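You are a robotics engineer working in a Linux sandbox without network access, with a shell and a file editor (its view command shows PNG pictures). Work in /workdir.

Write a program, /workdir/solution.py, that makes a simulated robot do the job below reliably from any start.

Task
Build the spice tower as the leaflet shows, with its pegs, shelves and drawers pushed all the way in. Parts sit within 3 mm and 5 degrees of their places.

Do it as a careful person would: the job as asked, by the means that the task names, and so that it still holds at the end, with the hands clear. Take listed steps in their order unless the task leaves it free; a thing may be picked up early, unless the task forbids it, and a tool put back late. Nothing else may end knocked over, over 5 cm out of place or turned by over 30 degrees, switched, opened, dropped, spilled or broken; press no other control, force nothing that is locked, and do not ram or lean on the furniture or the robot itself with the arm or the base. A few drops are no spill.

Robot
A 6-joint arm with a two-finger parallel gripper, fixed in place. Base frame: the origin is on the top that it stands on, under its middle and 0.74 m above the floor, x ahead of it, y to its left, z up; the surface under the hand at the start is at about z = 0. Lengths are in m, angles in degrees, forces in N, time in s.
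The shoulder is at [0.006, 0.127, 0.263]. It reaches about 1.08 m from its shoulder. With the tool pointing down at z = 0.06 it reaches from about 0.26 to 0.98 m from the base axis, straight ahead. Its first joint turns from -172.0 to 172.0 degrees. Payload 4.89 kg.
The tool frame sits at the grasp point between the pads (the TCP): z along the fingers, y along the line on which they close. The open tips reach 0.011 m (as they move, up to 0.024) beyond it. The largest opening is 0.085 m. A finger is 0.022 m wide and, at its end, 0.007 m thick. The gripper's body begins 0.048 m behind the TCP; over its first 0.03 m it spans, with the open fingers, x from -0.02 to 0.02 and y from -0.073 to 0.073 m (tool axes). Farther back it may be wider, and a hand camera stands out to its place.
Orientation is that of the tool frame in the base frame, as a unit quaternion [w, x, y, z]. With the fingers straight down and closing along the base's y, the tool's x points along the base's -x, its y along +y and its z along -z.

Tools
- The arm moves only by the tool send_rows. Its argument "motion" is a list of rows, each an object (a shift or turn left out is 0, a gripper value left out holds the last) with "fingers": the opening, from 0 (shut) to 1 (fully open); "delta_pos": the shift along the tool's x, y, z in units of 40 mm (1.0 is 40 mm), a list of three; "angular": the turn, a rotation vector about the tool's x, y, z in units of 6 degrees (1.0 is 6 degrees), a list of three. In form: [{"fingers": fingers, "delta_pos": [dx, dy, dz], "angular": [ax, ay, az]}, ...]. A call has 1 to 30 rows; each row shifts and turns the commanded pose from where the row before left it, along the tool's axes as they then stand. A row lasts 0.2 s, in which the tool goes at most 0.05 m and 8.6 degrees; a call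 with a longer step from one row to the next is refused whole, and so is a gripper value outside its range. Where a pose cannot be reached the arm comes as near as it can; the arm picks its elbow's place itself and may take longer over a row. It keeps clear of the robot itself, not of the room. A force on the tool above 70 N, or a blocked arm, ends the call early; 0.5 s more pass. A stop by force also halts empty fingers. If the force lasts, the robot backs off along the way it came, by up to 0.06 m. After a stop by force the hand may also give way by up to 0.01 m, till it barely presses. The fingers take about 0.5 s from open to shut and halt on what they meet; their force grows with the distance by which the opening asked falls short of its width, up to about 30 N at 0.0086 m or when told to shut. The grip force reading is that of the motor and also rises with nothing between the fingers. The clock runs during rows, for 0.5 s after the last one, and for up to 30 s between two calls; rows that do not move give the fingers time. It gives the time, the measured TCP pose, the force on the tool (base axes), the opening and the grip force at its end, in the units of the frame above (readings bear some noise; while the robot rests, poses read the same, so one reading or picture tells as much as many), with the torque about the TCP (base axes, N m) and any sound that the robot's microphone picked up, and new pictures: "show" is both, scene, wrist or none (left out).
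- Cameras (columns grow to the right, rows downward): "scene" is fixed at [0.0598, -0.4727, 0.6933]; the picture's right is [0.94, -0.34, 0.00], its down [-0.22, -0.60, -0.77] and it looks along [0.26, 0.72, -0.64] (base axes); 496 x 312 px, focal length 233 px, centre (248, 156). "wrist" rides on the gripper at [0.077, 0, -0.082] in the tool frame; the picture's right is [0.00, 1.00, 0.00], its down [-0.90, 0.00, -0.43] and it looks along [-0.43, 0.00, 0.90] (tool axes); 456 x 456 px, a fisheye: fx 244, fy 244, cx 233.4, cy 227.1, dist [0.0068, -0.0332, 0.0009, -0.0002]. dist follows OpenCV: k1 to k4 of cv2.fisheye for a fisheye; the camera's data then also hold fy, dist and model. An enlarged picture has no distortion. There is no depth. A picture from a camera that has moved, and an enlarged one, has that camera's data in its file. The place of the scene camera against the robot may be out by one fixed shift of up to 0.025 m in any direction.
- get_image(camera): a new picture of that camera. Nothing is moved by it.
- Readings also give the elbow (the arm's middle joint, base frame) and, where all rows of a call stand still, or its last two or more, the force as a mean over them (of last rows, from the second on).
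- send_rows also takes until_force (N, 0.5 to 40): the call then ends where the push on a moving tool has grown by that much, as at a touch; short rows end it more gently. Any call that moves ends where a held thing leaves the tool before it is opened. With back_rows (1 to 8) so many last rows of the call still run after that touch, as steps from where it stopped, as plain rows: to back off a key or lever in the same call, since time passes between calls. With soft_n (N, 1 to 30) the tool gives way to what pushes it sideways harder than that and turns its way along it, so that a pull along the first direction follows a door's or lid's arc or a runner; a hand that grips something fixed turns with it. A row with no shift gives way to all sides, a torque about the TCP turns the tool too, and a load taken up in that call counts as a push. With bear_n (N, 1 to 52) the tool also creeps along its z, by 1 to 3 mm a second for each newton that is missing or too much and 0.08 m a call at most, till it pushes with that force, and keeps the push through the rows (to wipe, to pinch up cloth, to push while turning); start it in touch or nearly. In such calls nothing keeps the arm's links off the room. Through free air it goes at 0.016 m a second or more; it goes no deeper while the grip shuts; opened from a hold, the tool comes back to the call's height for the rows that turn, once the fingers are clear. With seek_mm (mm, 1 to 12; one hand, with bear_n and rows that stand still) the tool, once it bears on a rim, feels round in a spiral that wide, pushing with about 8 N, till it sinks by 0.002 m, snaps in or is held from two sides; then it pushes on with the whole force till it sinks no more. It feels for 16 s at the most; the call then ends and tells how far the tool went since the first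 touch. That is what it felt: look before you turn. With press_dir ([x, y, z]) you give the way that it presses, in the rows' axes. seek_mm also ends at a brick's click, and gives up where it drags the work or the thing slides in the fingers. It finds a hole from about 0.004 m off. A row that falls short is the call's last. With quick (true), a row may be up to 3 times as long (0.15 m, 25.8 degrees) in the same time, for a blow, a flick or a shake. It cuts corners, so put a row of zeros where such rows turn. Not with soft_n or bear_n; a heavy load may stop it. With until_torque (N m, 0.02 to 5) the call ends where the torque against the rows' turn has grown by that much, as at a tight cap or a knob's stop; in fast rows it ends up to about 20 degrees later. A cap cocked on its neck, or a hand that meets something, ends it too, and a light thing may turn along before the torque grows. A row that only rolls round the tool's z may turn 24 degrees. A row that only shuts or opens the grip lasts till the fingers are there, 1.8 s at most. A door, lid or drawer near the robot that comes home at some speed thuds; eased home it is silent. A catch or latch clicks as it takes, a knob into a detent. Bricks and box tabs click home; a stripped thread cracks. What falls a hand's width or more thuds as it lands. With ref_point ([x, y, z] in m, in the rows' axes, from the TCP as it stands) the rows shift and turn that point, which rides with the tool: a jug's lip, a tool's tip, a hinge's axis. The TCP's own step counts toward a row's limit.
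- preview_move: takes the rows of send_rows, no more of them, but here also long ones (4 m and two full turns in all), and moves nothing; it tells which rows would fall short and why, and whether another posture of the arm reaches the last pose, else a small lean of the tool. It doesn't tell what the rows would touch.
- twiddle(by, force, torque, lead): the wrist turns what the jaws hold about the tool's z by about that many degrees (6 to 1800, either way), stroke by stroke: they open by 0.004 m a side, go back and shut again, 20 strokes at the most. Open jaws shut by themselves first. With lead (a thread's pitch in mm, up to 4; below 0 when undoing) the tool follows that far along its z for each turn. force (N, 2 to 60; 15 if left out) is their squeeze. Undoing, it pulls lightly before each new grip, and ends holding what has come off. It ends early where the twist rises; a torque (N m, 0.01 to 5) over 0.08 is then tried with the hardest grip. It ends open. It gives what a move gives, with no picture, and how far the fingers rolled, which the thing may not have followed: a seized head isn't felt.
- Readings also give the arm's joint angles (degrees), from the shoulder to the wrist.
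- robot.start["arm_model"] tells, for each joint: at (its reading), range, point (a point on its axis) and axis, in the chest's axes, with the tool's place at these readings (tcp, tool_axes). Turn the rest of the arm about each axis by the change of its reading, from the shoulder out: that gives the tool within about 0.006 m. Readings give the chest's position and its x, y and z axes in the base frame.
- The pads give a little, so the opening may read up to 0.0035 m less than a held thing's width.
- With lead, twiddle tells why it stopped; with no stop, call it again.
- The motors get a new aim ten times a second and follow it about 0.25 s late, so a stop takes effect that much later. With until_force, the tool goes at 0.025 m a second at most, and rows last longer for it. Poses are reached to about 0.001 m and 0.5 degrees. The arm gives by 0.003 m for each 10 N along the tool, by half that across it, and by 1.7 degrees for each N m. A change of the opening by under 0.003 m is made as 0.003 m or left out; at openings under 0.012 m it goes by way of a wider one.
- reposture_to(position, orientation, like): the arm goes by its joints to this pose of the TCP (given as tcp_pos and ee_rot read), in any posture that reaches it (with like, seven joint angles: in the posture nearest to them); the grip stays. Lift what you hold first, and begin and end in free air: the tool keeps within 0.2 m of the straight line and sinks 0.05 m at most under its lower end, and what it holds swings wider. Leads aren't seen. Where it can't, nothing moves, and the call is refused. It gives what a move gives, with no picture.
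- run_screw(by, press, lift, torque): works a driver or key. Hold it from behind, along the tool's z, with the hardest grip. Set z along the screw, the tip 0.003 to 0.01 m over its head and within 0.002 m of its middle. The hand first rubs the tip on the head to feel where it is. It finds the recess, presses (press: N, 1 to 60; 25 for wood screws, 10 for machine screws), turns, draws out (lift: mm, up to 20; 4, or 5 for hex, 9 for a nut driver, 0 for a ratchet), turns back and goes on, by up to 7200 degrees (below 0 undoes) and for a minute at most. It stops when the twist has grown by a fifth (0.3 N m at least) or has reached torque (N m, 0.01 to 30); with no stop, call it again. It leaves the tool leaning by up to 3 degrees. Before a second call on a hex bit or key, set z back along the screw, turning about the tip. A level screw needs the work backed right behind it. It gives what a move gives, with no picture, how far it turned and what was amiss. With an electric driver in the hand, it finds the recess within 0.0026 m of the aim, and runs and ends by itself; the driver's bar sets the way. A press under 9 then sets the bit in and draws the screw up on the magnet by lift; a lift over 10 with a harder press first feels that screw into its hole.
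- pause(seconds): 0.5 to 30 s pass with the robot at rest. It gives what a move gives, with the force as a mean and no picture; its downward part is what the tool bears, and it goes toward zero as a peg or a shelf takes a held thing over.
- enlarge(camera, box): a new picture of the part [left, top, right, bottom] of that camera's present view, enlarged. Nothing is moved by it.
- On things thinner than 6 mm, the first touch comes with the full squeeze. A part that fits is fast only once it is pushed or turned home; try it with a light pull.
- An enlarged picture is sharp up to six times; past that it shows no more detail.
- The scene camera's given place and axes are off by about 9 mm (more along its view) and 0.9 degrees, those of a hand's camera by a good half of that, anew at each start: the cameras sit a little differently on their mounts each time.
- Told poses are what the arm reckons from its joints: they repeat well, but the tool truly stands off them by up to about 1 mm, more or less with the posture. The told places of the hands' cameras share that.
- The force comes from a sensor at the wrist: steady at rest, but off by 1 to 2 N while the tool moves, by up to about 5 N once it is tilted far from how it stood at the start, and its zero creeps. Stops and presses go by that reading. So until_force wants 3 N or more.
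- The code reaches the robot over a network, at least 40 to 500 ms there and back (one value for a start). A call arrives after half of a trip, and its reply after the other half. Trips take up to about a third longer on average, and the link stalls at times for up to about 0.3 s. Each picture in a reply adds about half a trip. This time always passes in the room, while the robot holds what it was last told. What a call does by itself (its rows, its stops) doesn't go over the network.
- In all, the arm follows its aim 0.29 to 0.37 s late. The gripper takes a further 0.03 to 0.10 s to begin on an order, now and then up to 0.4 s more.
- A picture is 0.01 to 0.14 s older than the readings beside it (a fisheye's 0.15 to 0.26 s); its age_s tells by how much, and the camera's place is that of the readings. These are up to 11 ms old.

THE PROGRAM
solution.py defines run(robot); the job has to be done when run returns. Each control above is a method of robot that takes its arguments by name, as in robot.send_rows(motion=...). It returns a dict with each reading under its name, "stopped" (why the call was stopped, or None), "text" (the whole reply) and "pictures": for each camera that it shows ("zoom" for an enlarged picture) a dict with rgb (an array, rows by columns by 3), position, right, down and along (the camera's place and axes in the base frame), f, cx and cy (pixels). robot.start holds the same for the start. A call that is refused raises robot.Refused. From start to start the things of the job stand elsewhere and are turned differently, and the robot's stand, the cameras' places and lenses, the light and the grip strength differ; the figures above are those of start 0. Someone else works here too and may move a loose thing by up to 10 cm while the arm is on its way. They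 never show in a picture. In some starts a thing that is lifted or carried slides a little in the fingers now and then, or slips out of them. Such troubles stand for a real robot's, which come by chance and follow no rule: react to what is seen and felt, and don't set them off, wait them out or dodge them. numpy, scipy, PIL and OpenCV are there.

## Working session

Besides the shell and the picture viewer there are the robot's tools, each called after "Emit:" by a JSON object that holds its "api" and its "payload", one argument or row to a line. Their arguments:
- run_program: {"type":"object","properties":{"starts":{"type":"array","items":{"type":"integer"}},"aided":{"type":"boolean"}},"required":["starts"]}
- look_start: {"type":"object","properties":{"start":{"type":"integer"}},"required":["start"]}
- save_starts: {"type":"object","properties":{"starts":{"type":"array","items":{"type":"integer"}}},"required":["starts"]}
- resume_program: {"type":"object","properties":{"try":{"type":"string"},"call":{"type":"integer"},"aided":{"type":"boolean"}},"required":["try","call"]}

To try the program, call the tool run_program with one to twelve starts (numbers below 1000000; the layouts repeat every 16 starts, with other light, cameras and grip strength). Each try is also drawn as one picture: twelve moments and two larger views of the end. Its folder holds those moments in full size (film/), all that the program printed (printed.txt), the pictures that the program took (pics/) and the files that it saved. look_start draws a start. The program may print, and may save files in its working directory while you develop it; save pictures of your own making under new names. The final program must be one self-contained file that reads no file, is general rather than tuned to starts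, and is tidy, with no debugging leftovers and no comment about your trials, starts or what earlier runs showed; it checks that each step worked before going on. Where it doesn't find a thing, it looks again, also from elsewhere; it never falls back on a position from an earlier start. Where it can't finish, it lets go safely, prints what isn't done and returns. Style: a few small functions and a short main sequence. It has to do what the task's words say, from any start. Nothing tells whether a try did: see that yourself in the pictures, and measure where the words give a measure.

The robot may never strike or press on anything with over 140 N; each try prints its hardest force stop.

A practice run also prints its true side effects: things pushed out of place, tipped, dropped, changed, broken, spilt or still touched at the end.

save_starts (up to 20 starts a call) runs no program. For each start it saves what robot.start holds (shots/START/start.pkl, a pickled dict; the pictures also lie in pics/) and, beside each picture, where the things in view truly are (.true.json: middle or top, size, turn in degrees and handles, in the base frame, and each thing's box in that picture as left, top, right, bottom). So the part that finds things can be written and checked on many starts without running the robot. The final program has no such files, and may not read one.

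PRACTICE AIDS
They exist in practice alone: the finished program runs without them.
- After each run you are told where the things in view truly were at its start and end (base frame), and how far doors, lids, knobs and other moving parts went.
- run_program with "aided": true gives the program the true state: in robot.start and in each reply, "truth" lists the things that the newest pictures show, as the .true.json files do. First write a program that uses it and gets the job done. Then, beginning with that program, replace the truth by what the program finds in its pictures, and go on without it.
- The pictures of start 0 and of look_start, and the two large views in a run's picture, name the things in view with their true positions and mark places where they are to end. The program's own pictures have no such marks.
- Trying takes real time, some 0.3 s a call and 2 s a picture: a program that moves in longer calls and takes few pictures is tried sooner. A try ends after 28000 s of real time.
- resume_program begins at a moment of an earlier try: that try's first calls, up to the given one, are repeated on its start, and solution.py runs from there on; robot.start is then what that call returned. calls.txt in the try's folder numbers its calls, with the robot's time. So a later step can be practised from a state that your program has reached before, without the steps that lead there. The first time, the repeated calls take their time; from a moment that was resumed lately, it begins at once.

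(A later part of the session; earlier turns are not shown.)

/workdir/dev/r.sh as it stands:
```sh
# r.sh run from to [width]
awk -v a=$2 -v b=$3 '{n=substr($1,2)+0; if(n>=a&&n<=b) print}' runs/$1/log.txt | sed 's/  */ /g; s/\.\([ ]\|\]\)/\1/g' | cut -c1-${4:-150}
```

Emit:
{"api": "run_program", "payload": {
  "starts": [48,49,50,51,52,55,57,58,59,60,61,62],
  "aided": true
}}

```text
start 48: the program ran to its end; ended at 1593 s after 652 calls; force stops 0; side effects: none; picture: runs/024_start48/film.png
truly, at the start (base frame, m): spice tower base middle [0.617, 0.032, 0.013], turned -81.0 degrees; grooved side middle [0.437, -0.114, 0.051], turned 128.0 degrees; locking peg middle [0.616, -0.11, 0.007], turned -63.0 degrees; sliding shelf middle [0.754, 0.189, 0.024], turned 44.0 degrees; grooved side middle [0.469, -0.155, 0.051], turned 128.0 degrees; sliding shelf middle [0.834, 0.265, 0.024], turned 44.0 degrees; tower top middle [0.465, -0.281, 0.027], turned -28.0 degrees; green spice drawer middle [0.888, 0.128, 0.032], turned 44.0 degrees; yellow spice drawer middle [0.962, 0.284, 0.029], turned -72.0 degrees; blue spice drawer middle [0.824, 0.068, 0.032], turned 44.0 degrees; spice tower leaflet middle [0.478, 0.22, 0.133], turned 54.0 degrees
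truly, at the end (base frame, m): spice tower base middle [0.655, 0.008, 0.013], turned -44.0 degrees; grooved side middle [0.632, 0.031, 0.118], turned 136.0 degrees; locking peg middle [0.682, -0.017, 0.209], turned -44.0 degrees; sliding shelf middle [0.652, 0.004, 0.079], turned -44.0 degrees; grooved side middle [0.68, -0.015, 0.118], turned -44.0 degrees; locking peg middle [0.63, 0.033, 0.209], turned 136.0 degrees; sliding shelf middle [0.653, 0.004, 0.137], turned -44.0 degrees; tower top middle [0.656, 0.008, 0.209], turned -44.0 degrees; green spice drawer middle [0.646, -0.003, 0.05], turned -44.0 degrees; yellow spice drawer middle [0.646, -0.003, 0.107], turned -44.0 degrees; blue spice drawer middle [0.646, -0.003, 0.165], turned -44.0 degrees; spice tower leaflet middle [0.478, 0.22, 0.133], turned 54.0 degrees
[135] Setback: the peg did not come up as it should.
[233] Setback: the top slipped out of the fingers.
[247] Setback: the top slipped out of the fingers.
[651] The tower is built.

start 49: the program ran to its end; ended at 1783 s after 819 calls; force stops 0; side effects: none; picture: runs/024_start49/film.png
truly, at the start (base frame, m): spice tower base middle [0.386, -0.52, 0.013], turned -76.0 degrees; grooved side middle [0.338, -0.748, 0.051], turned -177.0 degrees; locking peg middle [0.469, -0.704, 0.017], turned -40.0 degrees; sliding shelf middle [0.357, -0.312, 0.024], turned 92.0 degrees; grooved side middle [0.39, -0.744, 0.051], turned -177.0 degrees; locking peg middle [0.487, -0.637, 0.017], turned 93.0 degrees; sliding shelf middle [0.354, -0.202, 0.024], turned 92.0 degrees; tower top middle [0.53, -0.832, 0.027], turned -31.0 degrees; green spice drawer middle [0.491, -0.252, 0.032], turned 92.0 degrees; yellow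 spice drawer middle [0.494, -0.1, 0.028], turned 98.0 degrees; blue spice drawer middle [0.494, -0.34, 0.032], turned 92.0 degrees; tower drawer board middle [0.428, -0.254, 0.01], turned 92.0 degrees
truly, at the end (base frame, m): spice tower base middle [0.409, -0.5, 0.013], turned 0.0 degrees; grooved side middle [0.442, -0.5, 0.118], turned 0.0 degrees; locking peg middle [0.445, -0.5, 0.209], turned 0.0 degrees; sliding shelf middle [0.41, -0.504, 0.079], turned 0.0 degrees; grooved side middle [0.376, -0.499, 0.118], turned 180.0 degrees; locking peg middle [0.373, -0.499, 0.209], turned 179.0 degrees; sliding shelf middle [0.497, -0.121, 0.012], turned 111.0 degrees; tower top middle [0.409, -0.499, 0.209], turned 179.0 degrees; green spice drawer middle [0.508, -0.248, 0.032], turned 79.0 degrees; yellow spice drawer middle [0.499, -0.057, 0.024], turned 114.0 degrees; blue spice drawer middle [0.493, -0.339, 0.032], turned 93.0 degrees; tower drawer board middle [0.426, -0.254, 0.01], turned 93.0 degrees
[85] Setback: the base slipped out of the fingers.
[149] Setback: the side did not come up as it should.
[258] Setback: the top slipped out of the fingers.
[358] Setback: the peg is not where it was.
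[482] Setback: the shelf slipped out of the fingers.
[614] Setback: the shelf cannot be taken the right way.
[683] Setback: the shelf is nowhere to be seen.
[748] Setback: the shelf is nowhere to be seen.
[818] Setback: the shelf is nowhere to be seen.
[818] Not done: shelf, green drawer, yellow drawer, blue drawer

start 50: the program ran to its end; ended at 1392 s after 533 calls; force stops 0; side effects: none; picture: runs/024_start50/film.png
truly, at the start (base frame, m): spice tower base middle [0.467, -0.46, 0.013], turned 164.0 degrees; grooved side middle [0.21, -0.388, 0.051], turned 90.0 degrees; locking peg middle [0.355, -0.42, 0.013], turned -166.0 degrees; sliding shelf middle [0.689, -0.395, 0.024], turned -13.0 degrees; grooved side middle [0.21, -0.44, 0.051], turned 90.0 degrees; locking peg middle [0.305, -0.522, 0.017], turned 67.0 degrees; sliding shelf middle [0.796, -0.42, 0.024], turned -13.0 degrees; tower top middle [0.112, -0.543, 0.027], turned 136.0 degrees; green spice drawer middle [0.712, -0.54, 0.032], turned -13.0 degrees; yellow spice drawer middle [0.856, -0.585, 0.029], turned 25.0 degrees; blue spice drawer middle [0.627, -0.521, 0.032], turned -13.0 degrees; spice tower leaflet middle [0.507, -0.184, 0.133], turned -6.0 degrees; tower panel board middle [0.21, -0.48, 0.012], turned 0.0 degrees
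truly, at the end (base frame, m): spice tower base middle [0.467, -0.459, 0.013], turned -89.0 degrees; grooved side middle [0.468, -0.492, 0.118], turned -89.0 degrees; locking peg middle [0.468, -0.422, 0.209], turned 90.0 degrees; sliding shelf middle [0.463, -0.459, 0.079], turned -89.0 degrees; grooved side middle [0.467, -0.425, 0.118], turned 91.0 degrees; locking peg middle [0.468, -0.495, 0.209], turned -89.0 degrees; sliding shelf middle [0.463, -0.459, 0.137], turned -89.0 degrees; tower top middle [0.468, -0.458, 0.209], turned 91.0 degrees; green spice drawer middle [0.453, -0.459, 0.05], turned -89.0 degrees; yellow spice drawer middle [0.91, -0.604, 0.024], turned 26.0 degrees; blue spice drawer middle [0.627, -0.521, 0.032], turned -13.0 degrees; tower drawer board middle [0.726, -0.479, 0.01], turned -13.0 degrees
[284] Setback: the peg does not sit right in the fingers.
[488] Setback: the yellow drawer is not where it was.
[492] Setback: the yellow drawer cannot be taken the right way.
[496] Setback: the yellow drawer cannot be taken the right way.
[500] Setback: the yellow drawer cannot be taken the right way.
[504] Setback: the yellow drawer cannot be taken the right way.
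[508] Setback: the yellow drawer cannot be taken the right way.
[512] Setback: the yellow drawer cannot be taken the right way.
[516] Setback: the yellow drawer cannot be taken the right way.
[520] Setback: the yellow drawer cannot be taken the right way.
[524] Setback: the yellow drawer cannot be taken the right way.
[528] Setback: the yellow drawer cannot be taken the right way.
[532] Setback: the yellow drawer cannot be taken the right way.
[532] Not done: yellow drawer, blue drawer

start 51: the program ran to its end; ended at 921 s after 388 calls; force stops 0; side effects: none; picture: runs/024_start51/film.png
truly, at the start (base frame, m): spice tower base middle [0.457, -0.447, 0.013], turned 106.0 degrees; grooved side middle [0.21, -0.388, 0.051], turned 90.0 degrees; locking peg middle [0.351, -0.454, 0.007], turned -86.0 degrees; sliding shelf middle [0.666, -0.395, 0.024], turned -6.0 degrees; grooved side middle [0.21, -0.44, 0.051], turned 90.0 degrees; locking peg middle [0.321, -0.553, 0.017], turned -46.0 degrees; sliding shelf middle [0.775, -0.405, 0.024], turned -6.0 degrees; tower top middle [0.136, -0.585, 0.027], turned 29.0 degrees; green spice drawer middle [0.707, -0.535, 0.032], turned -6.0 degrees; yellow spice drawer middle [0.856, -0.589, 0.028], turned -29.0 degrees; blue spice drawer middle [0.62, -0.527, 0.032], turned -6.0 degrees; spice tower leaflet middle [0.465, -0.181, 0.133], turned 5.0 degrees
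truly, at the end (base frame, m): spice tower base middle [0.463, -0.524, 0.013], turned 109.0 degrees; grooved side middle [0.452, -0.493, 0.118], turned 110.0 degrees; locking peg middle [0.45, -0.49, 0.209], turned 110.0 degrees; sliding shelf middle [0.467, -0.522, 0.079], turned 109.0 degrees; grooved side middle [0.474, -0.555, 0.118], turned -71.0 degrees; locking peg middle [0.475, -0.558, 0.209], turned -70.0 degrees; sliding shelf middle [0.467, -0.523, 0.137], turned 109.0 degrees; tower top middle [0.463, -0.524, 0.209], turned 110.0 degrees; green spice drawer middle [0.707, -0.535, 0.032], turned -6.0 degrees; yellow spice drawer middle [0.375, -0.604, 0.034], turned -18.0 degrees; blue spice drawer middle [0.62, -0.527, 0.032], turned -6.0 degrees; tower drawer board middle [0.713, -0.473, 0.01], turned -6.0 degrees
[387] Setback: the green drawer cannot be taken the right way.
[387] Setback: the green drawer cannot be taken the right way.
[387] Setback: the green drawer cannot be taken the right way.
[387] Setback: the green drawer cannot be taken the right way.
[387] Setback: the green drawer cannot be taken the right way.
[387] Setback: the green drawer cannot be taken the right way.
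[387] Setback: the green drawer cannot be taken the right way.
[387] Setback: the green drawer cannot be taken the right way.
[387] Setback: the green drawer cannot be taken the right way.
[387] Setback: the green drawer cannot be taken the right way.
[387] Setback: the green drawer cannot be taken the right way.
[387] Setback: the green drawer cannot be taken the right way.
[387] Not done: green drawer, yellow drawer, blue drawer

start 52: the program ran to its end; ended at 1489 s after 576 calls; force stops 0; side effects: none; picture: runs/024_start52/film.png
truly, at the start (base frame, m): spice tower base middle [0.461, -0.468, 0.013], turned 130.0 degrees; grooved side middle [0.21, -0.388, 0.051], turned 90.0 degrees; locking peg middle [0.234, -0.515, 0.017], turned 21.0 degrees; sliding shelf middle [0.658, -0.374, 0.024], turned 3.0 degrees; grooved side middle [0.21, -0.44, 0.051], turned 90.0 degrees; locking peg middle [0.328, -0.554, 0.017], turned -63.0 degrees; sliding shelf middle [0.768, -0.368, 0.024], turned 3.0 degrees; tower top middle [0.146, -0.582, 0.027], turned -87.0 degrees; green spice drawer middle [0.721, -0.507, 0.032], turned 3.0 degrees; yellow spice drawer middle [0.885, -0.484, 0.028], turned 77.0 degrees; blue spice drawer middle [0.633, -0.512, 0.032], turned 3.0 degrees; spice tower leaflet middle [0.464, -0.171, 0.133], turned 8.0 degrees
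truly, at the end (base frame, m): spice tower base middle [0.461, -0.466, 0.013], turned 129.0 degrees; grooved side middle [0.44, -0.441, 0.118], turned 129.0 degrees; locking peg middle [0.438, -0.439, 0.209], turned 129.0 degrees; sliding shelf middle [0.464, -0.463, 0.079], turned 129.0 degrees; grooved side middle [0.482, -0.492, 0.118], turned -51.0 degrees; locking peg middle [0.484, -0.494, 0.209], turned -51.0 degrees; sliding shelf middle [0.465, -0.464, 0.137], turned 129.0 degrees; tower top middle [0.461, -0.466, 0.209], turned -51.0 degrees; green spice drawer middle [0.473, -0.458, 0.05], turned 129.0 degrees; yellow spice drawer middle [0.472, -0.457, 0.107], turned 129.0 degrees; blue spice drawer middle [0.473, -0.458, 0.165], turned 129.0 degrees
[141] Setback: the tower is not where it was.
[378] Setback: the green drawer is not where it was.
[575] The tower is built.

start 55: the program ran to its end; ended at 1464 s after 630 calls; force stops 0; side effects: none; picture: runs/024_start55/film.png
truly, at the start (base frame, m): spice tower base middle [0.449, -0.404, 0.013], turned 167.0 degrees; grooved side middle [0.204, -0.374, 0.051], turned 86.0 degrees; locking peg middle [0.248, -0.488, 0.017], turned 16.0 degrees; sliding shelf middle [0.678, -0.382, 0.024], turned -8.0 degrees; grooved side middle [0.201, -0.426, 0.051], turned 86.0 degrees; locking peg middle [0.23, -0.568, 0.017], turned 77.0 degrees; sliding shelf middle [0.786, -0.398, 0.024], turned -8.0 degrees; tower top middle [0.136, -0.548, 0.027], turned 172.0 degrees; green spice drawer middle [0.712, -0.525, 0.032], turned -8.0 degrees; yellow spice drawer middle [0.801, -0.589, 0.032], turned 157.0 degrees; blue spice drawer middle [0.625, -0.512, 0.032], turned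 -8.0 degrees; spice tower leaflet middle [0.464, -0.184, 0.133], turned -8.0 degrees; tower panel board middle [0.199, -0.466, 0.012], turned -4.0 degrees; tower drawer board middle [0.722, -0.462, 0.01], turned -8.0 degrees
truly, at the end (base frame, m): spice tower base middle [0.46, -0.484, 0.013], turned -89.0 degrees; grooved side middle [0.461, -0.517, 0.118], turned -89.0 degrees; locking peg middle [0.462, -0.52, 0.209], turned -89.0 degrees; grooved side middle [0.46, -0.451, 0.118], turned 91.0 degrees; locking peg middle [0.46, -0.448, 0.209], turned 91.0 degrees; sliding shelf middle [0.456, -0.484, 0.137], turned -89.0 degrees; tower top middle [0.46, -0.484, 0.209], turned -89.0 degrees; green spice drawer middle [0.446, -0.484, 0.05], turned -89.0 degrees; yellow spice drawer middle [0.446, -0.485, 0.107], turned -89.0 degrees; blue spice drawer middle [0.446, -0.485, 0.165], turned -89.0 degrees; spice tower leaflet middle [0.468, -0.188, 0.133], turned -7.0 degrees
[606] The tower is built.

start 57: the program ran to its end; ended at 1270 s after 610 calls; force stops 0; side effects: none; picture: runs/024_start57/film.png
truly, at the start (base frame, m): spice tower base middle [0.386, -0.461, 0.013], turned 81.0 degrees; grooved side middle [0.388, -0.69, 0.051], turned 180.0 degrees; locking peg middle [0.509, -0.535, 0.007], turned -54.0 degrees; sliding shelf middle [0.384, -0.26, 0.024], turned 92.0 degrees; grooved side middle [0.44, -0.69, 0.051], turned 180.0 degrees; locking peg middle [0.515, -0.626, 0.017], turned -128.0 degrees; sliding shelf middle [0.38, -0.15, 0.024], turned 92.0 degrees; tower top middle [0.54, -0.74, 0.027], turned 90.0 degrees; green spice drawer middle [0.518, -0.2, 0.032], turned 92.0 degrees; yellow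 spice drawer middle [0.499, -0.017, 0.024], turned -88.0 degrees; blue spice drawer middle [0.521, -0.288, 0.032], turned 92.0 degrees; tower drawer board middle [0.455, -0.203, 0.01], turned 92.0 degrees
truly, at the end (base frame, m): spice tower base middle [0.487, -0.445, 0.013], turned 3.0 degrees; grooved side middle [0.52, -0.443, 0.118], turned 3.0 degrees; locking peg middle [0.523, -0.443, 0.209], turned 3.0 degrees; sliding shelf middle [0.488, -0.449, 0.079], turned 3.0 degrees; grooved side middle [0.454, -0.446, 0.118], turned -177.0 degrees; locking peg middle [0.451, -0.447, 0.209], turned -177.0 degrees; sliding shelf middle [0.487, -0.449, 0.137], turned 3.0 degrees; tower top middle [0.487, -0.445, 0.209], turned -177.0 degrees; green spice drawer middle [0.488, -0.459, 0.05], turned 3.0 degrees; yellow spice drawer middle [0.488, -0.459, 0.107], turned 3.0 degrees; blue spice drawer middle [0.488, -0.459, 0.165], turned 3.0 degrees; spice tower leaflet middle [0.175, -0.486, 0.133], turned 84.0 degrees
[156] Setback: the side did not come up as it should.
[541] Setback: the blue drawer is not where it was.
[609] The tower is built.

start 58: the program ran to its end; ended at 1176 s after 550 calls; force stops 0; side effects: none; picture: runs/024_start58/film.png
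truly, at the start (base frame, m): spice tower base middle [0.439, -0.489, 0.013], turned -24.0 degrees; grooved side middle [0.328, -0.743, 0.051], turned -178.0 degrees; locking peg middle [0.468, -0.61, 0.016], turned 93.0 degrees; sliding shelf middle [0.357, -0.295, 0.024], turned 90.0 degrees; grooved side middle [0.38, -0.741, 0.051], turned -178.0 degrees; locking peg middle [0.503, -0.66, 0.017], turned 92.0 degrees; sliding shelf middle [0.357, -0.185, 0.024], turned 90.0 degrees; tower top middle [0.479, -0.773, 0.027], turned 6.0 degrees; green spice drawer middle [0.493, -0.24, 0.032], turned 90.0 degrees; yellow spice drawer middle [0.545, -0.07, 0.028], turned 31.0 degrees; blue spice drawer middle [0.493, -0.328, 0.032], turned 90.0 degrees; spice tower leaflet middle [0.134, -0.515, 0.133], turned 104.0 degrees; tower drawer board middle [0.43, -0.24, 0.01], turned 90.0 degrees
truly, at the end (base frame, m): spice tower base middle [0.405, -0.49, 0.013], turned -1.0 degrees; grooved side middle [0.438, -0.49, 0.118], turned -1.0 degrees; locking peg middle [0.442, -0.49, 0.209], turned -1.0 degrees; sliding shelf middle [0.406, -0.494, 0.079], turned -1.0 degrees; grooved side middle [0.372, -0.489, 0.118], turned 179.0 degrees; locking peg middle [0.37, -0.489, 0.209], turned 179.0 degrees; sliding shelf middle [0.405, -0.494, 0.137], turned -1.0 degrees; tower top middle [0.405, -0.489, 0.209], turned 179.0 degrees; green spice drawer middle [0.405, -0.504, 0.05], turned -1.0 degrees; yellow spice drawer middle [0.405, -0.504, 0.107], turned -1.0 degrees; blue spice drawer middle [0.405, -0.504, 0.165], turned -1.0 degrees; spice tower leaflet middle [0.134, -0.515, 0.133], turned 104.0 degrees
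[549] The tower is built.

start 59: the program ran to its end; ended at 520 s after 160 calls; force stops 0; side effects: none; picture: runs/024_start59/film.png
truly, at the start (base frame, m): spice tower base middle [0.375, -0.437, 0.013], turned -158.0 degrees; grooved side middle [0.104, -0.327, 0.051], turned 89.0 degrees; locking peg middle [0.214, -0.46, 0.017], turned -62.0 degrees; sliding shelf middle [0.587, -0.307, 0.024], turned -10.0 degrees; grooved side middle [0.103, -0.379, 0.051], turned 89.0 degrees; locking peg middle [0.144, -0.454, 0.017], turned -31.0 degrees; sliding shelf middle [0.696, -0.327, 0.024], turned -10.0 degrees; tower top middle [0.028, -0.49, 0.027], turned 32.0 degrees; green spice drawer middle [0.617, -0.451, 0.032], turned -10.0 degrees; yellow spice drawer middle [0.753, -0.482, 0.03], turned 96.0 degrees; blue spice drawer middle [0.53, -0.435, 0.032], turned -10.0 degrees; spice tower leaflet middle [0.383, -0.125, 0.133], turned 2.0 degrees; tower drawer board middle [0.628, -0.389, 0.01], turned -10.0 degrees; tower panel board middle [0.103, -0.419, 0.012], turned -1.0 degrees
truly, at the end (base frame, m): spice tower base middle [0.375, -0.437, 0.013], turned -158.0 degrees; grooved side middle [0.104, -0.327, 0.051], turned 89.0 degrees; locking peg middle [0.214, -0.46, 0.017], turned -62.0 degrees; sliding shelf middle [0.587, -0.307, 0.024], turned -10.0 degrees; grooved side middle [0.103, -0.379, 0.051], turned 89.0 degrees; locking peg middle [0.144, -0.454, 0.017], turned -31.0 degrees; sliding shelf middle [0.696, -0.327, 0.024], turned -10.0 degrees; tower top middle [0.028, -0.49, 0.027], turned 32.0 degrees; green spice drawer middle [0.617, -0.451, 0.032], turned -10.0 degrees; yellow spice drawer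 middle [0.753, -0.482, 0.03], turned 96.0 degrees; blue spice drawer middle [0.53, -0.435, 0.032], turned -10.0 degrees
[13] Setback: the leaflet is not to be seen.
[26] Setback: the leaflet is not to be seen.
[39] Setback: the leaflet is not to be seen.
[52] Setback: the panel board is not to be seen.
[65] Setback: the panel board is not to be seen.
[78] Setback: the leaflet is not to be seen.
[91] Setback: the leaflet is not to be seen.
[107] Setback: the pictures of the base do not agree.
[120] Setback: the leaflet is not to be seen.
[133] Setback: the leaflet is not to be seen.
[146] Setback: the leaflet is not to be seen.
[159] Setback: the leaflet is not to be seen.
[159] Not done: side, side, top, peg, peg, shelf, shelf, green drawer, yellow drawer, blue drawer

start 60: the program ran to its end; ended at 1379 s after 562 calls; force stops 0; side effects: none; picture: runs/024_start60/film.png
truly, at the start (base frame, m): spice tower base middle [0.352, -0.356, 0.013], turned 44.0 degrees; grooved side middle [0.101, -0.335, 0.051], turned 92.0 degrees; locking peg middle [0.209, -0.446, 0.017], turned 87.0 degrees; sliding shelf middle [0.562, -0.319, 0.024], turned -7.0 degrees; grooved side middle [0.103, -0.387, 0.051], turned 92.0 degrees; locking peg middle [0.126, -0.511, 0.017], turned 116.0 degrees; sliding shelf middle [0.672, -0.331, 0.024], turned -7.0 degrees; tower top middle [0.032, -0.496, 0.027], turned -101.0 degrees; green spice drawer middle [0.601, -0.46, 0.032], turned -7.0 degrees; yellow spice drawer middle [0.765, -0.446, 0.028], turned -31.0 degrees; blue spice drawer middle [0.514, -0.45, 0.032], turned -7.0 degrees
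truly, at the end (base frame, m): spice tower base middle [0.361, -0.472, 0.013], turned -86.0 degrees; grooved side middle [0.363, -0.505, 0.118], turned -86.0 degrees; locking peg middle [0.359, -0.436, 0.209], turned 94.0 degrees; sliding shelf middle [0.357, -0.472, 0.079], turned -86.0 degrees; grooved side middle [0.359, -0.439, 0.118], turned 94.0 degrees; locking peg middle [0.364, -0.508, 0.209], turned -86.0 degrees; tower top middle [0.361, -0.472, 0.209], turned 93.0 degrees; green spice drawer middle [0.347, -0.473, 0.05], turned -86.0 degrees; yellow spice drawer middle [0.347, -0.473, 0.107], turned -86.0 degrees; blue spice drawer middle [0.347, -0.473, 0.165], turned -86.0 degrees; spice tower leaflet middle [0.392, -0.13, 0.133], turned -5.0 degrees
[538] The tower is built.

start 61: the program ran to its end; ended at 1120 s after 566 calls; force stops 0; side effects: none; picture: runs/024_start61/film.png
truly, at the start (base frame, m): spice tower base middle [0.452, -0.362, 0.013], turned -118.0 degrees; grooved side middle [0.21, -0.338, 0.051], turned 90.0 degrees; locking peg middle [0.263, -0.469, 0.017], turned -59.0 degrees; sliding shelf middle [0.652, -0.329, 0.024], turned -3.0 degrees; grooved side middle [0.21, -0.39, 0.051], turned 90.0 degrees; locking peg middle [0.333, -0.502, 0.017], turned 111.0 degrees; sliding shelf middle [0.762, -0.335, 0.024], turned -3.0 degrees; tower top middle [0.13, -0.533, 0.027], turned -148.0 degrees; green spice drawer middle [0.699, -0.468, 0.032], turned -3.0 degrees; yellow spice drawer middle [0.852, -0.343, 0.029], turned 180.0 degrees; blue spice drawer middle [0.611, -0.463, 0.032], turned -3.0 degrees; tower panel board middle [0.21, -0.43, 0.012], turned 0.0 degrees; spice tower leaflet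 middle [0.499, -0.134, 0.133], turned 0.0 degrees
truly, at the end (base frame, m): spice tower base middle [0.457, -0.436, 0.013], turned -88.0 degrees; grooved side middle [0.459, -0.469, 0.118], turned -88.0 degrees; locking peg middle [0.459, -0.473, 0.209], turned -88.0 degrees; sliding shelf middle [0.453, -0.437, 0.079], turned -88.0 degrees; grooved side middle [0.456, -0.404, 0.118], turned 92.0 degrees; locking peg middle [0.456, -0.401, 0.209], turned 92.0 degrees; tower top middle [0.458, -0.437, 0.209], turned -87.0 degrees; green spice drawer middle [0.443, -0.437, 0.05], turned -88.0 degrees; yellow spice drawer middle [0.443, -0.438, 0.107], turned -88.0 degrees; blue spice drawer middle [0.443, -0.438, 0.165], turned -88.0 degrees; spice tower leaflet middle [0.499, -0.138, 0.133], turned 0.0 degrees
[541] The tower is built.

start 62: the program ran to its end; ended at 1691 s after 802 calls; force stops 0; side effects: none; picture: runs/024_start62/film.png
truly, at the start (base frame, m): spice tower base middle [0.421, -0.412, 0.013], turned 63.0 degrees; grooved side middle [0.16, -0.388, 0.051], turned 90.0 degrees; locking peg middle [0.296, -0.57, 0.009], turned 80.0 degrees; sliding shelf middle [0.633, -0.377, 0.024], turned -6.0 degrees; grooved side middle [0.16, -0.44, 0.051], turned 90.0 degrees; locking peg middle [0.237, -0.565, 0.017], turned 0.0 degrees; sliding shelf middle [0.742, -0.389, 0.024], turned -6.0 degrees; tower top middle [0.064, -0.55, 0.027], turned 85.0 degrees; green spice drawer middle [0.673, -0.518, 0.032], turned -6.0 degrees; yellow spice drawer middle [0.785, -0.536, 0.032], turned -97.0 degrees; blue spice drawer middle [0.586, -0.509, 0.032], turned -6.0 degrees; spice tower leaflet middle [0.424, -0.182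, 0.133], turned -6.0 degrees; tower panel board middle [0.16, -0.48, 0.012], turned 0.0 degrees
truly, at the end (base frame, m): spice tower base middle [0.421, -0.489, 0.013], turned -88.0 degrees; grooved side middle [0.423, -0.522, 0.118], turned -88.0 degrees; locking peg middle [0.423, -0.525, 0.209], turned -88.0 degrees; grooved side middle [0.42, -0.456, 0.118], turned 92.0 degrees; locking peg middle [0.42, -0.453, 0.209], turned 92.0 degrees; tower top middle [0.422, -0.489, 0.209], turned -88.0 degrees; green spice drawer middle [0.407, -0.489, 0.05], turned -88.0 degrees; yellow spice drawer middle [0.407, -0.49, 0.107], turned -88.0 degrees; blue spice drawer middle [0.407, -0.49, 0.165], turned -88.0 degrees; spice tower leaflet middle [0.426, -0.186, 0.133], turned -6.0 degrees
[113] Setback: the base slipped out of the fingers.
[303] Setback: the peg does not sit right in the fingers.
[304] Setback: the peg slipped out of the fingers.
[316] Setback: the peg slipped out of the fingers.
[364] Setback: the peg is not where it was.
[669] Setback: the blue drawer did not come up as it should.
[778] The tower is built.
```

```bash
cd /workdir
python3 dev/sum.py 024 2>&1 | cut -c1-170 | grep -v "Setback: the [a-z ]*cannot be taken\|leaflet" | head -120
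```

```text
== 024_start48 [652 p196 t1593] END cpu 189.79 regrips 5 pushes 9 dba0.43 dle0.58 dpa0.42 ddr0.4 conf23 hold9 towe25 insp28
   si0.9 si1.4 to1.0 pe0.7 pe1.9 sh0.6 sh1.5 gr1.7 ye1.7 bl1.7
  [135 p54] hold [9.73, 8.73, 9.73, 9.73, 9.73] [ 0. 0. 0. -0. -0. -0.] err[-0.6 -0.5 -0.6] tilt 90.1/90
  [135 p54] ## Setback: the peg did not come up as it should.
  [137 p55] hold [14.73, 13.73, 14.73, 14.73, 14.73] [-0.2 0.1 -0.1 0. -0. -0. ] err[-0.8 -1.1 -0.9] tilt 90.1/90
  [150 p58] confirm peg [23.77] [ 1. 0. -0.7 0.1 -0. -0. ] err[-1.2 0.2 -0.7] tilt 90.1/90
  [156 p60] hold [13.73, 12.73, 13.73, 13.74, 13.74] [-0.2 0.1 -0.1 0. -0. -0. ] err[-0.9 -0.4 -1.3] tilt 90.0/90
  [158 p61] hold [11.73, 7.73, 11.73, 7.74, 6.73] [-0.2 0.1 -0.1 0. -0. -0. ] err[-0.6 0.5 -1.4] tilt 15.2/15
  [233 p84] stop stopped in row 8: the held thing left the tool; the commande None
  [233 p84] ## Setback: the top slipped out of the fingers.
  [247 p89] stop stopped in row 4: the held thing left the tool; the commande None
  ... 7 more
== 024_start49 [819 p308 t1783] END cpu 320.63 regrips 7 pushes 3 dba0.49 dle0.54 dpa0.41 ddr0.39 conf0 hold17 towe24 insp34
   si1.1 si0.5 to1.0 pe1.4 pe1.0 sh1.4 SHELF[  1.   1. -58.] GREEN DRAWER[ 99. 267. -17.] YELLOW DRAWER[ 90. 458. -82.] BLUE DRAWER[  84.  176. -132.]
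  [85 p39] stop stopped in row 5: the held thing left the tool; the commande None
  [85 p39] ## Setback: the base slipped out of the fingers.
  [149 p60] hold [3.21, -1.81, 19.23, 17.22, 11.2] [ 0. 0. 0. -0. 0. 0.] err[ 1.2 -5.4 24.4] tilt 89.9/90
  [149 p60] ## Setback: the side did not come up as it should.
  [151 p61] hold [4.21, 9.33, 17.25, 15.22, 9.24] [ 0. 0. 0. -0. 0. 0.] err[-0. -5.5 24.3] tilt 90.0/90
  [153 p61] stop stopped in row 3: the force on the tool changed by as much a None
  [178 p70] stop stopped in row 3: the force on the tool changed by as much a None
  [178 p70] ease 14.54 [0.5 4.7 0.7]
  [184 p72] ease 17.22 [ 4.6 13.6]
  ... 66 more
== 024_start50 [533 p179 t1391] END cpu 249.10 regrips 4 pushes 5 dba0.52 dle0.55 dpa0.37 ddr0.37 conf0 hold12 towe22 insp29
   si1.3 si0.7 to1.4 PEG[-2.   1.6  0. ] pe1.1 sh1.0 sh1.0 gr1.4 YELLOW DRAWER[152.7 455.4 -82. ] BLUE DRAWER[  64.8  173.9 -132. ]
  [41 p19] spot peg False [0.2] [ 255. -433. 24.] 
  [49 p23] spot peg False [0.2] [ 256. -433. 24.] 
  [53 p25] spot peg False [0.14] [ 180. -368. 14.] 
  [57 p27] spot peg False [0.15] [ 66. -672. 9.] 
  [61 p29] spot peg False [0.22] [ 211. -480. 9.] 
  [246 p95] hold [22.24, 20.25, 22.24, 22.24, 21.25] [ 0.2 0. 0.2 -0. 0. -0. ] err[ 0.3 -0.2 -0.8] tilt 0.4/0
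  [284 p105] hold [10.25, 12.24, 9.25, 12.24, 12.24] [-0.2 0.1 -0.1 -0. 0. -0. ] err[ 0.1 -0.3 -0.7] tilt 0.4/1
  [284 p105] ## Setback: the peg does not sit right in the fingers.
  [310 p113] hold [14.24, 15.24, 14.24, 14.24, 14.24] [ 0. 0.1 0.1 -0. 0. -0. ] err[-0.3 -0.3 -0.3] tilt 0.3/0
  ... 16 more
== 024_start51 [388 p126 t920] END cpu 140.61 regrips 2 pushes 4 dba0.5 dle0.54 dpa0.36 ddr0.35 conf15 hold10 towe7 insp33
   si0.6 si0.6 to0.0 pe1.1 pe1.8 sh0.8 sh1.0 GREEN DRAWER[ -89.8 -212.1  -17. ] YELLOW DRAWER[-47.  124.3 -72. ] BLUE DRAWER[ -54.  -132.5 -132. ]
  [87 p40] hold [6.62, 12.62, 7.62, 7.62, 12.62] [ 0.6 0.2 -0.8 -0. 0. -0. ] err[-0.4 0.7 0.2] tilt 90.0/90
  [89 p41] hold [9.62, 9.62, 9.62, 9.62, 10.62] [ 0.6 0.2 -0.8 -0. 0. -0. ] err[-0.7 0.2 -0.8] tilt 15.3/15
  [113 p47] stop stopped in row 4: the force on the tool changed by as much a None
  [119 p49] spot yellow drawer False [0.14] [ 398. -592. 34.] 
  [138 p57] tower [0.52, 7.5600000000000005] [ 0. 0. 0. 0. 0. -0.] err[-5.8 77.2 -0.1] tilt 0.0/0
  [142 p59] spot tower False [0.23] [ 457. -447. 13.] 
  [150 p63] ## find_tower [-76. 15. 0. 0. 0. 3.1]
  [228 p87] confirm peg [20.61] [-0.2 -0.2 0. -0. -0. -0.3] err[ 0.3 1.1 -0.7] tilt 0.1/0
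  [231 p88] confirm peg [15.6] [ 0.4 0.1 -0.1 -0. -0. -0.1] err[-0.1 1.3 -0.8] tilt 0.0/0
  ... 16 more
== 024_start52 [576 p183 t1489] END cpu 192.02 regrips 3 pushes 7 dba0.47 dle0.51 dpa0.31 ddr0.36 conf0 hold20 towe25 insp24
   si0.7 si0.8 to0.0 pe1.3 pe1.0 sh0.9 sh1.2 gr1.8 ye1.3 bl1.8
  [46 p21] spot peg False [0.02] [ 322. -542. 31.] 
  [50 p23] spot peg False [0.17] [ 52. -678. 12.] 
  [54 p25] spot peg False [0.18] [ 310. -677. 20.] 
  [101 p46] hold [20.68, 19.68, 20.68, 20.7, 19.68] [-0.2 0.3 -0.1 -0. -0. 0. ] err[-0.3 -0.5 -1.1] tilt 0.2/0
  [135 p56] ease 0.32 [0.4 4. 0.4 1.2 1.4]
  [141 p58] ## Setback: the tower is not where it was.
  [146 p60] spot tower False [0.28] [ 461. -466. 13.] 
  [154 p64] ## find_tower [-0.6 0.2 0.3 0. 0. 0.3]
  [179 p73] ease 0.15 [0.6 7.1 0.7 1.5 2.4]
  ... 6 more
== 024_start55 [630 p192 t1464] END cpu 167.19 regrips 6 pushes 9 dba0.47 dle0.55 dpa0.36 ddr0.38 conf21 hold24 towe21 insp31
   si0.8 si0.7 to0.0 pe1.2 pe1.7 sh1.0 sh1.0 gr1.4 ye1.6 bl1.6
  [30 p12] hold [32.39, 37.31, 33.4, 33.4, 41.3] [ 3.1 0.1 -8.1 -0.1 -0.9 0.3] err[-3.4 2.1 8.2] tilt 0.8/1
  [32 p13] hold [38.31, 39.3, 38.31, 38.31, 38.31] [ 3. 0.1 -8.1 -0.2 -0.9 0.3] err[-3.2 2.7 8.1] tilt 0.1/0
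  [34 p13] stop stopped in row 4: the force on the tool changed by as much a None
  [129 p54] confirm peg [21.77] [ 1.8 -0.4 -0. 0. -0.1 0.6] err[-1.5 -0.3 -0.7] tilt 0.1/0
  [321 p113] tower [18.1, 21.1] [ 0. -0. -0. 0. -0. -0.] err[ 0.4 -0.4 -0.2] tilt 0.0/0
  [606 p184] ## The tower is built.
  [619 p189] hold [34.32, 39.31, 35.45, 36.39, 39.31] [ 0.2 0.2 -7.6 -0. -0.5 0.1] err[-2.2 2.4 9. ] tilt 0.6/1
  [621 p190] hold [38.31, 38.31, 38.31, 38.31, 38.31] [ 0.2 0.2 -7.6 -0.1 -0.4 0.1] err[-3.4 2.3 8.9] tilt 0.3/1
  ... 1 more
== 024_start57 [610 p182 t1270] END cpu 183.32 regrips 5 pushes 8 dba0.47 dle0.58 dpa0.4 ddr0.41 conf3 hold14 towe27 insp27
   si0.9 si0.6 to0.0 pe1.1 pe1.1 sh1.2 sh1.0 gr1.4 ye1.4 bl1.4
  [109 p46] stop stopped in row 11: the force on the tool changed by as much None
  [156 p60] hold [4.19, 4.18, 12.25, 14.27, 3.17] [ 0. 0. 0. -0. 0. 0.] err[-0.2 -8.7 25.2] tilt 90.0/90
  [156 p60] ## Setback: the side did not come up as it should.
  [158 p61] hold [5.19, -2.82, 15.25, 13.25, 13.2] [ 0. 0. 0. -0. 0. 0.] err[-0.2 -8.6 25.2] tilt 90.0/90
  [273 p97] ease 0.27 [0.2 0.7 0.4 0.5 2.1]
  [541 p160] confirm blue drawer [3.4] [ 0. -0. 0. -0. 0. 0.] err[ 21.6 -21.1 -0.8] tilt 0.1/0
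  [541 p160] ## Setback: the blue drawer is not where it was.
  [554 p165] hold [8.3, 12.37, 15.21, 8.3, 22.35] [13. -0. 17. 0.1 1.6 0.1] err[-2.5 -0.2 -0.2] tilt 1.5/0
  [609 p182] ## The tower is built.
== 024_start58 [550 p164 t1176] END cpu 153.53 regrips 2 pushes 9 dba0.49 dle0.54 dpa0.4 ddr0.45 conf27 hold31 towe28 insp29
   si0.7 si0.8 to1.0 pe0.4 pe2.1 sh1.5 sh1.0 gr1.4 ye1.4 bl1.4
  [549 p164] ## The tower is built.
== 024_start59 [160 p72 t520] END cpu 107.60 regrips 0 pushes 0 dba0.23 dle0.04 dpa0.39 ddr0.13
   SIDE[ 263.5 -155.7  -66.5] SIDE[ 197.5 -155.7  -66.5] TOP[ 341.6  -80.8 -182. ] PEG[ 192.9  -39.  -192. ] PEG[ 122.9  -39.  -192. ] SHELF[-245.3  -36.1  -55. ] SHELF[-
  [7 p2] discover base [0.24] err[304.5 926.4 -0.1] tilt 1.3/0
  [20 p8] discover base [0.21] err[613.1 -85.6 -0.6] tilt 0.6/0
  [33 p14] discover base [0.24] err[611.7 3.7 8.1] tilt 1.6/0
  [46 p20] discover base [0.23] err[-102.3 782.2 7.3] tilt 0.2/0
  [52 p23] ## Setback: the panel board is not to be seen.
  [59 p26] discover base [0.22] err[-103. 789.3 7.2] tilt 0.2/0
  ... 17 more
== 024_start60 [562 p173 t1379] END cpu 149.28 regrips 3 pushes 9 dba0.53 dle0.55 dpa0.38 ddr0.44 conf29 hold21 towe20 insp29
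   si0.6 si0.6 to0.0 pe1.2 pe1.2 sh1.0 sh1.0 gr1.4 ye1.4 bl1.4
  [224 p84] hold [20.23, 20.23, 20.23, 21.23, 21.23] [-0.1 -0. -0.1 -0. -0. 0. ] err[ 0.4 -1.6 -1.5] tilt 0.1/0
  [270 p96] ease 0.33 [0.5 1.6 1.1 2.2 0.8]
  [301 p106] tower [20.1, 20.1] [ 0. -0. 0. -0. -0. -0.] err[ 0.1 0.1 -0.4] tilt 0.1/0
  [538 p165] ## The tower is built.
  [551 p170] hold [41.48, 44.47, 42.48, 42.48, 45.47] [ 0.4 0.3 -4.6 -0.4 -0.6 -0.3] err[-2.4 1.1 5.7] tilt 0.9/1
  [553 p171] hold [42.47, 42.47, 43.47, 43.47, 44.47] [ 0.5 0.5 -4.6 -0.4 -0.6 -0.4] err[-2.2 1.2 6.6] tilt 0.1/0
  [555 p171] stop stopped in row 5: the force on the tool changed by as much a None
== 024_start61 [566 p174 t1120] END cpu 157.91 regrips 3 pushes 9 dba0.45 dle0.56 dpa0.38 ddr0.39 conf22 hold22 towe25 insp29
   si1.1 si1.0 to1.4 pe0.2 pe2.2 sh1.3 sh1.3 gr1.5 ye2.0 bl2.0
  [30 p12] hold [38.5, 42.53, 39.5, 39.5, 43.53] [ 0.4 0.5 -6.2 -0.2 -0.4 -0.3] err[-3.1 3.2 7.5] tilt 0.8/1
  [32 p13] hold [42.53, 43.53, 43.53, 42.53, 43.53] [ 0.5 0.8 -6.1 -0.3 -0.5 -0.4] err[-3.1 2.7 6.6] tilt 0.2/0
  [34 p13] stop stopped in row 4: the force on the tool changed by as much a None
  [135 p55] confirm side [22.2] [-0.3 0.1 -0.2 -0. 0. -0. ] err[-0.3 0.3 -0. ] tilt 89.6/90
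  [234 p87] ease -0.40 [0.8 0.6 0.5 2. 0.5]
  [263 p95] hold [22.23, 22.23, 22.23, 22.23, 22.23] [-0. 0. 0. 0. 0. -0.] err[-0.5 0.4 -0.4] tilt 0.1/0
  [541 p166] ## The tower is built.
  [555 p171] hold [37.5, 43.52, 40.53, 40.53, 43.52] [ 0.6 0.6 -6.4 -0.2 -0.7 -0.3] err[-2. 2.5 7.5] tilt 0.8/1
  [557 p172] hold [43.53, 43.53, 43.53, 43.53, 44.53] [ 0.8 0.9 -6.3 -0.2 -0.7 -0.4] err[-2.3 2.3 7.4] tilt 0.2/0
  ... 1 more
== 024_start62 [802 p239 t1691] END cpu 228.96 regrips 10 pushes 10 dba0.53 dle0.53 dpa0.41 ddr0.4 conf0 hold0 towe32 insp31
   si0.5 si1.0 to1.0 pe1.0 pe1.3 sh1.0 sh1.0 gr1.5 ye1.5 bl1.5
  [30 p12] hold [35.48, 40.47, 36.48, 36.48, 42.47] [ 0.3 0.2 -4.8 -0.6 -0.4 -0.2] err[-3. 1.9 5.7] tilt 1.0/1
  [32 p13] hold [41.47, 41.47, 41.47, 41.47, 43.47] [ 0.5 0.3 -4.7 -0.7 -0.5 -0.3] err[-3.4 2.1 6.4] tilt 0.0/0
  [34 p13] stop stopped in row 5: the force on the tool changed by as much a None
```

```bash
cd /workdir && cat dev/show2.py; dev/r.sh 024_start59 0 110 150 | head -30; python3 dev/show2.py 024_start59:0r 024_start59:1r 024_start59:2r 024_start51:2r 024_start55:2r 024_start52:2r
```

```text
"show2.py run:i ... : pictures of several runs with the believed things drawn in (raw with r suffix)"
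exec(open('/workdir/dev/lib.py').read())
ims=[]; RS={}
for a in sys.argv[1:]:
    r,i=a.split(':'); raw=i.endswith('r'); i=int(i.rstrip('r')); R=RS[r]=RS.get(r) or Run(r)
    p=R.pic(i); e=R.L[i]; T=R.things(i); n=R.L[min(i+1,len(R.L)-1)]
    it=[(t.kind.shape,t.pose) for t in T if not t.lost and t.name not in ('stand',*BOARDS) and not (t.name==e['load'])]
    if e['load']: it.append((KINDS[e['load']].shape,e['T']@(n['hold'] if n['load'] else e['hold'])))
    im=overlay(p,[] if raw else it); cv2.putText(im,f"{a} {e['tag']}",(4,14),0,.5,(255,0,255),1); ims.append(im)
tile(ims,min(3,len(ims)))
[7 p2 t16] pads [34.0, 39.0, 36.0] [-4.2 -0.1 -0.2 0 -0 0 ]
[7 p2 t16] discover base [0.24] err[304.5 926.4 -0.1] tilt 1.3/0
[13 p5 t40] discover leaflet [0.1] False
[13 p5 t40] ## Setback: the leaflet is not to be seen.
[20 p8 t60] pads [32.0, 38.0, 36.0] [-4.2 -0.1 -0.2 -0 -0 -0 ]
[20 p8 t60] discover base [0.21] err[613.1 -85.6 -0.6] tilt 0.6/0
[26 p11 t81] discover leaflet [0.1] False
[26 p11 t81] ## Setback: the leaflet is not to be seen.
[33 p14 t100] pads [34.0, 39.0, 36.0] [-4.2 -0.1 -0.2 -0.1 0 -0.1]
[33 p14 t100] discover base [0.24] err[611.7 3.7 8.1] tilt 1.6/0
[39 p17 t122] discover leaflet [0.04] False
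[39 p17 t122] ## Setback: the leaflet is not to be seen.
[46 p20 t140] pads [34.0, 37.0, 35.0] [-4.2 -0.1 -0.2 -0.1 -0 -0.1]
[46 p20 t140] discover base [0.23] err[-102.3 782.2 7.3] tilt 0.2/0
[52 p23 t163] discover leaflet [0.38] (no truth)
[52 p23 t163] discover panel board [0.08] False
[52 p23 t163] ## Setback: the panel board is not to be seen.
[59 p26 t184] pads [34.0, 37.0, 36.0] [-4.2 -0.1 -0.2 -0.1 -0 -0.2]
[59 p26 t184] discover base [0.22] err[-103 789.3 7.2] tilt 0.2/0
[65 p29 t207] discover leaflet [0.35] (no truth)
[65 p29 t207] discover panel board [0.09] False
[65 p29 t207] ## Setback: the panel board is not to be seen.
[72 p32 t230] pads [33.0, 38.0, 36.0] [-4.2 -0.1 -0.2 -0.1 -0 -0.2]
[72 p32 t230] discover base [0.25] err[302.7 925.6 -0.2] tilt 1.0/0
[78 p35 t253] discover leaflet [0.07] False
[78 p35 t253] ## Setback: the leaflet is not to be seen.
[85 p38 t272] pads [33.0, 39.0, 36.0] [-4.2 -0.1 -0.2 -0.2 -0 -0.2]
[85 p38 t272] discover base [0.22] err[616.2 105.6 0.4] tilt 2.2/0
[91 p41 t294] discover leaflet [0.03] False
[91 p41 t294] ## Setback: the leaflet is not to be seen.
```

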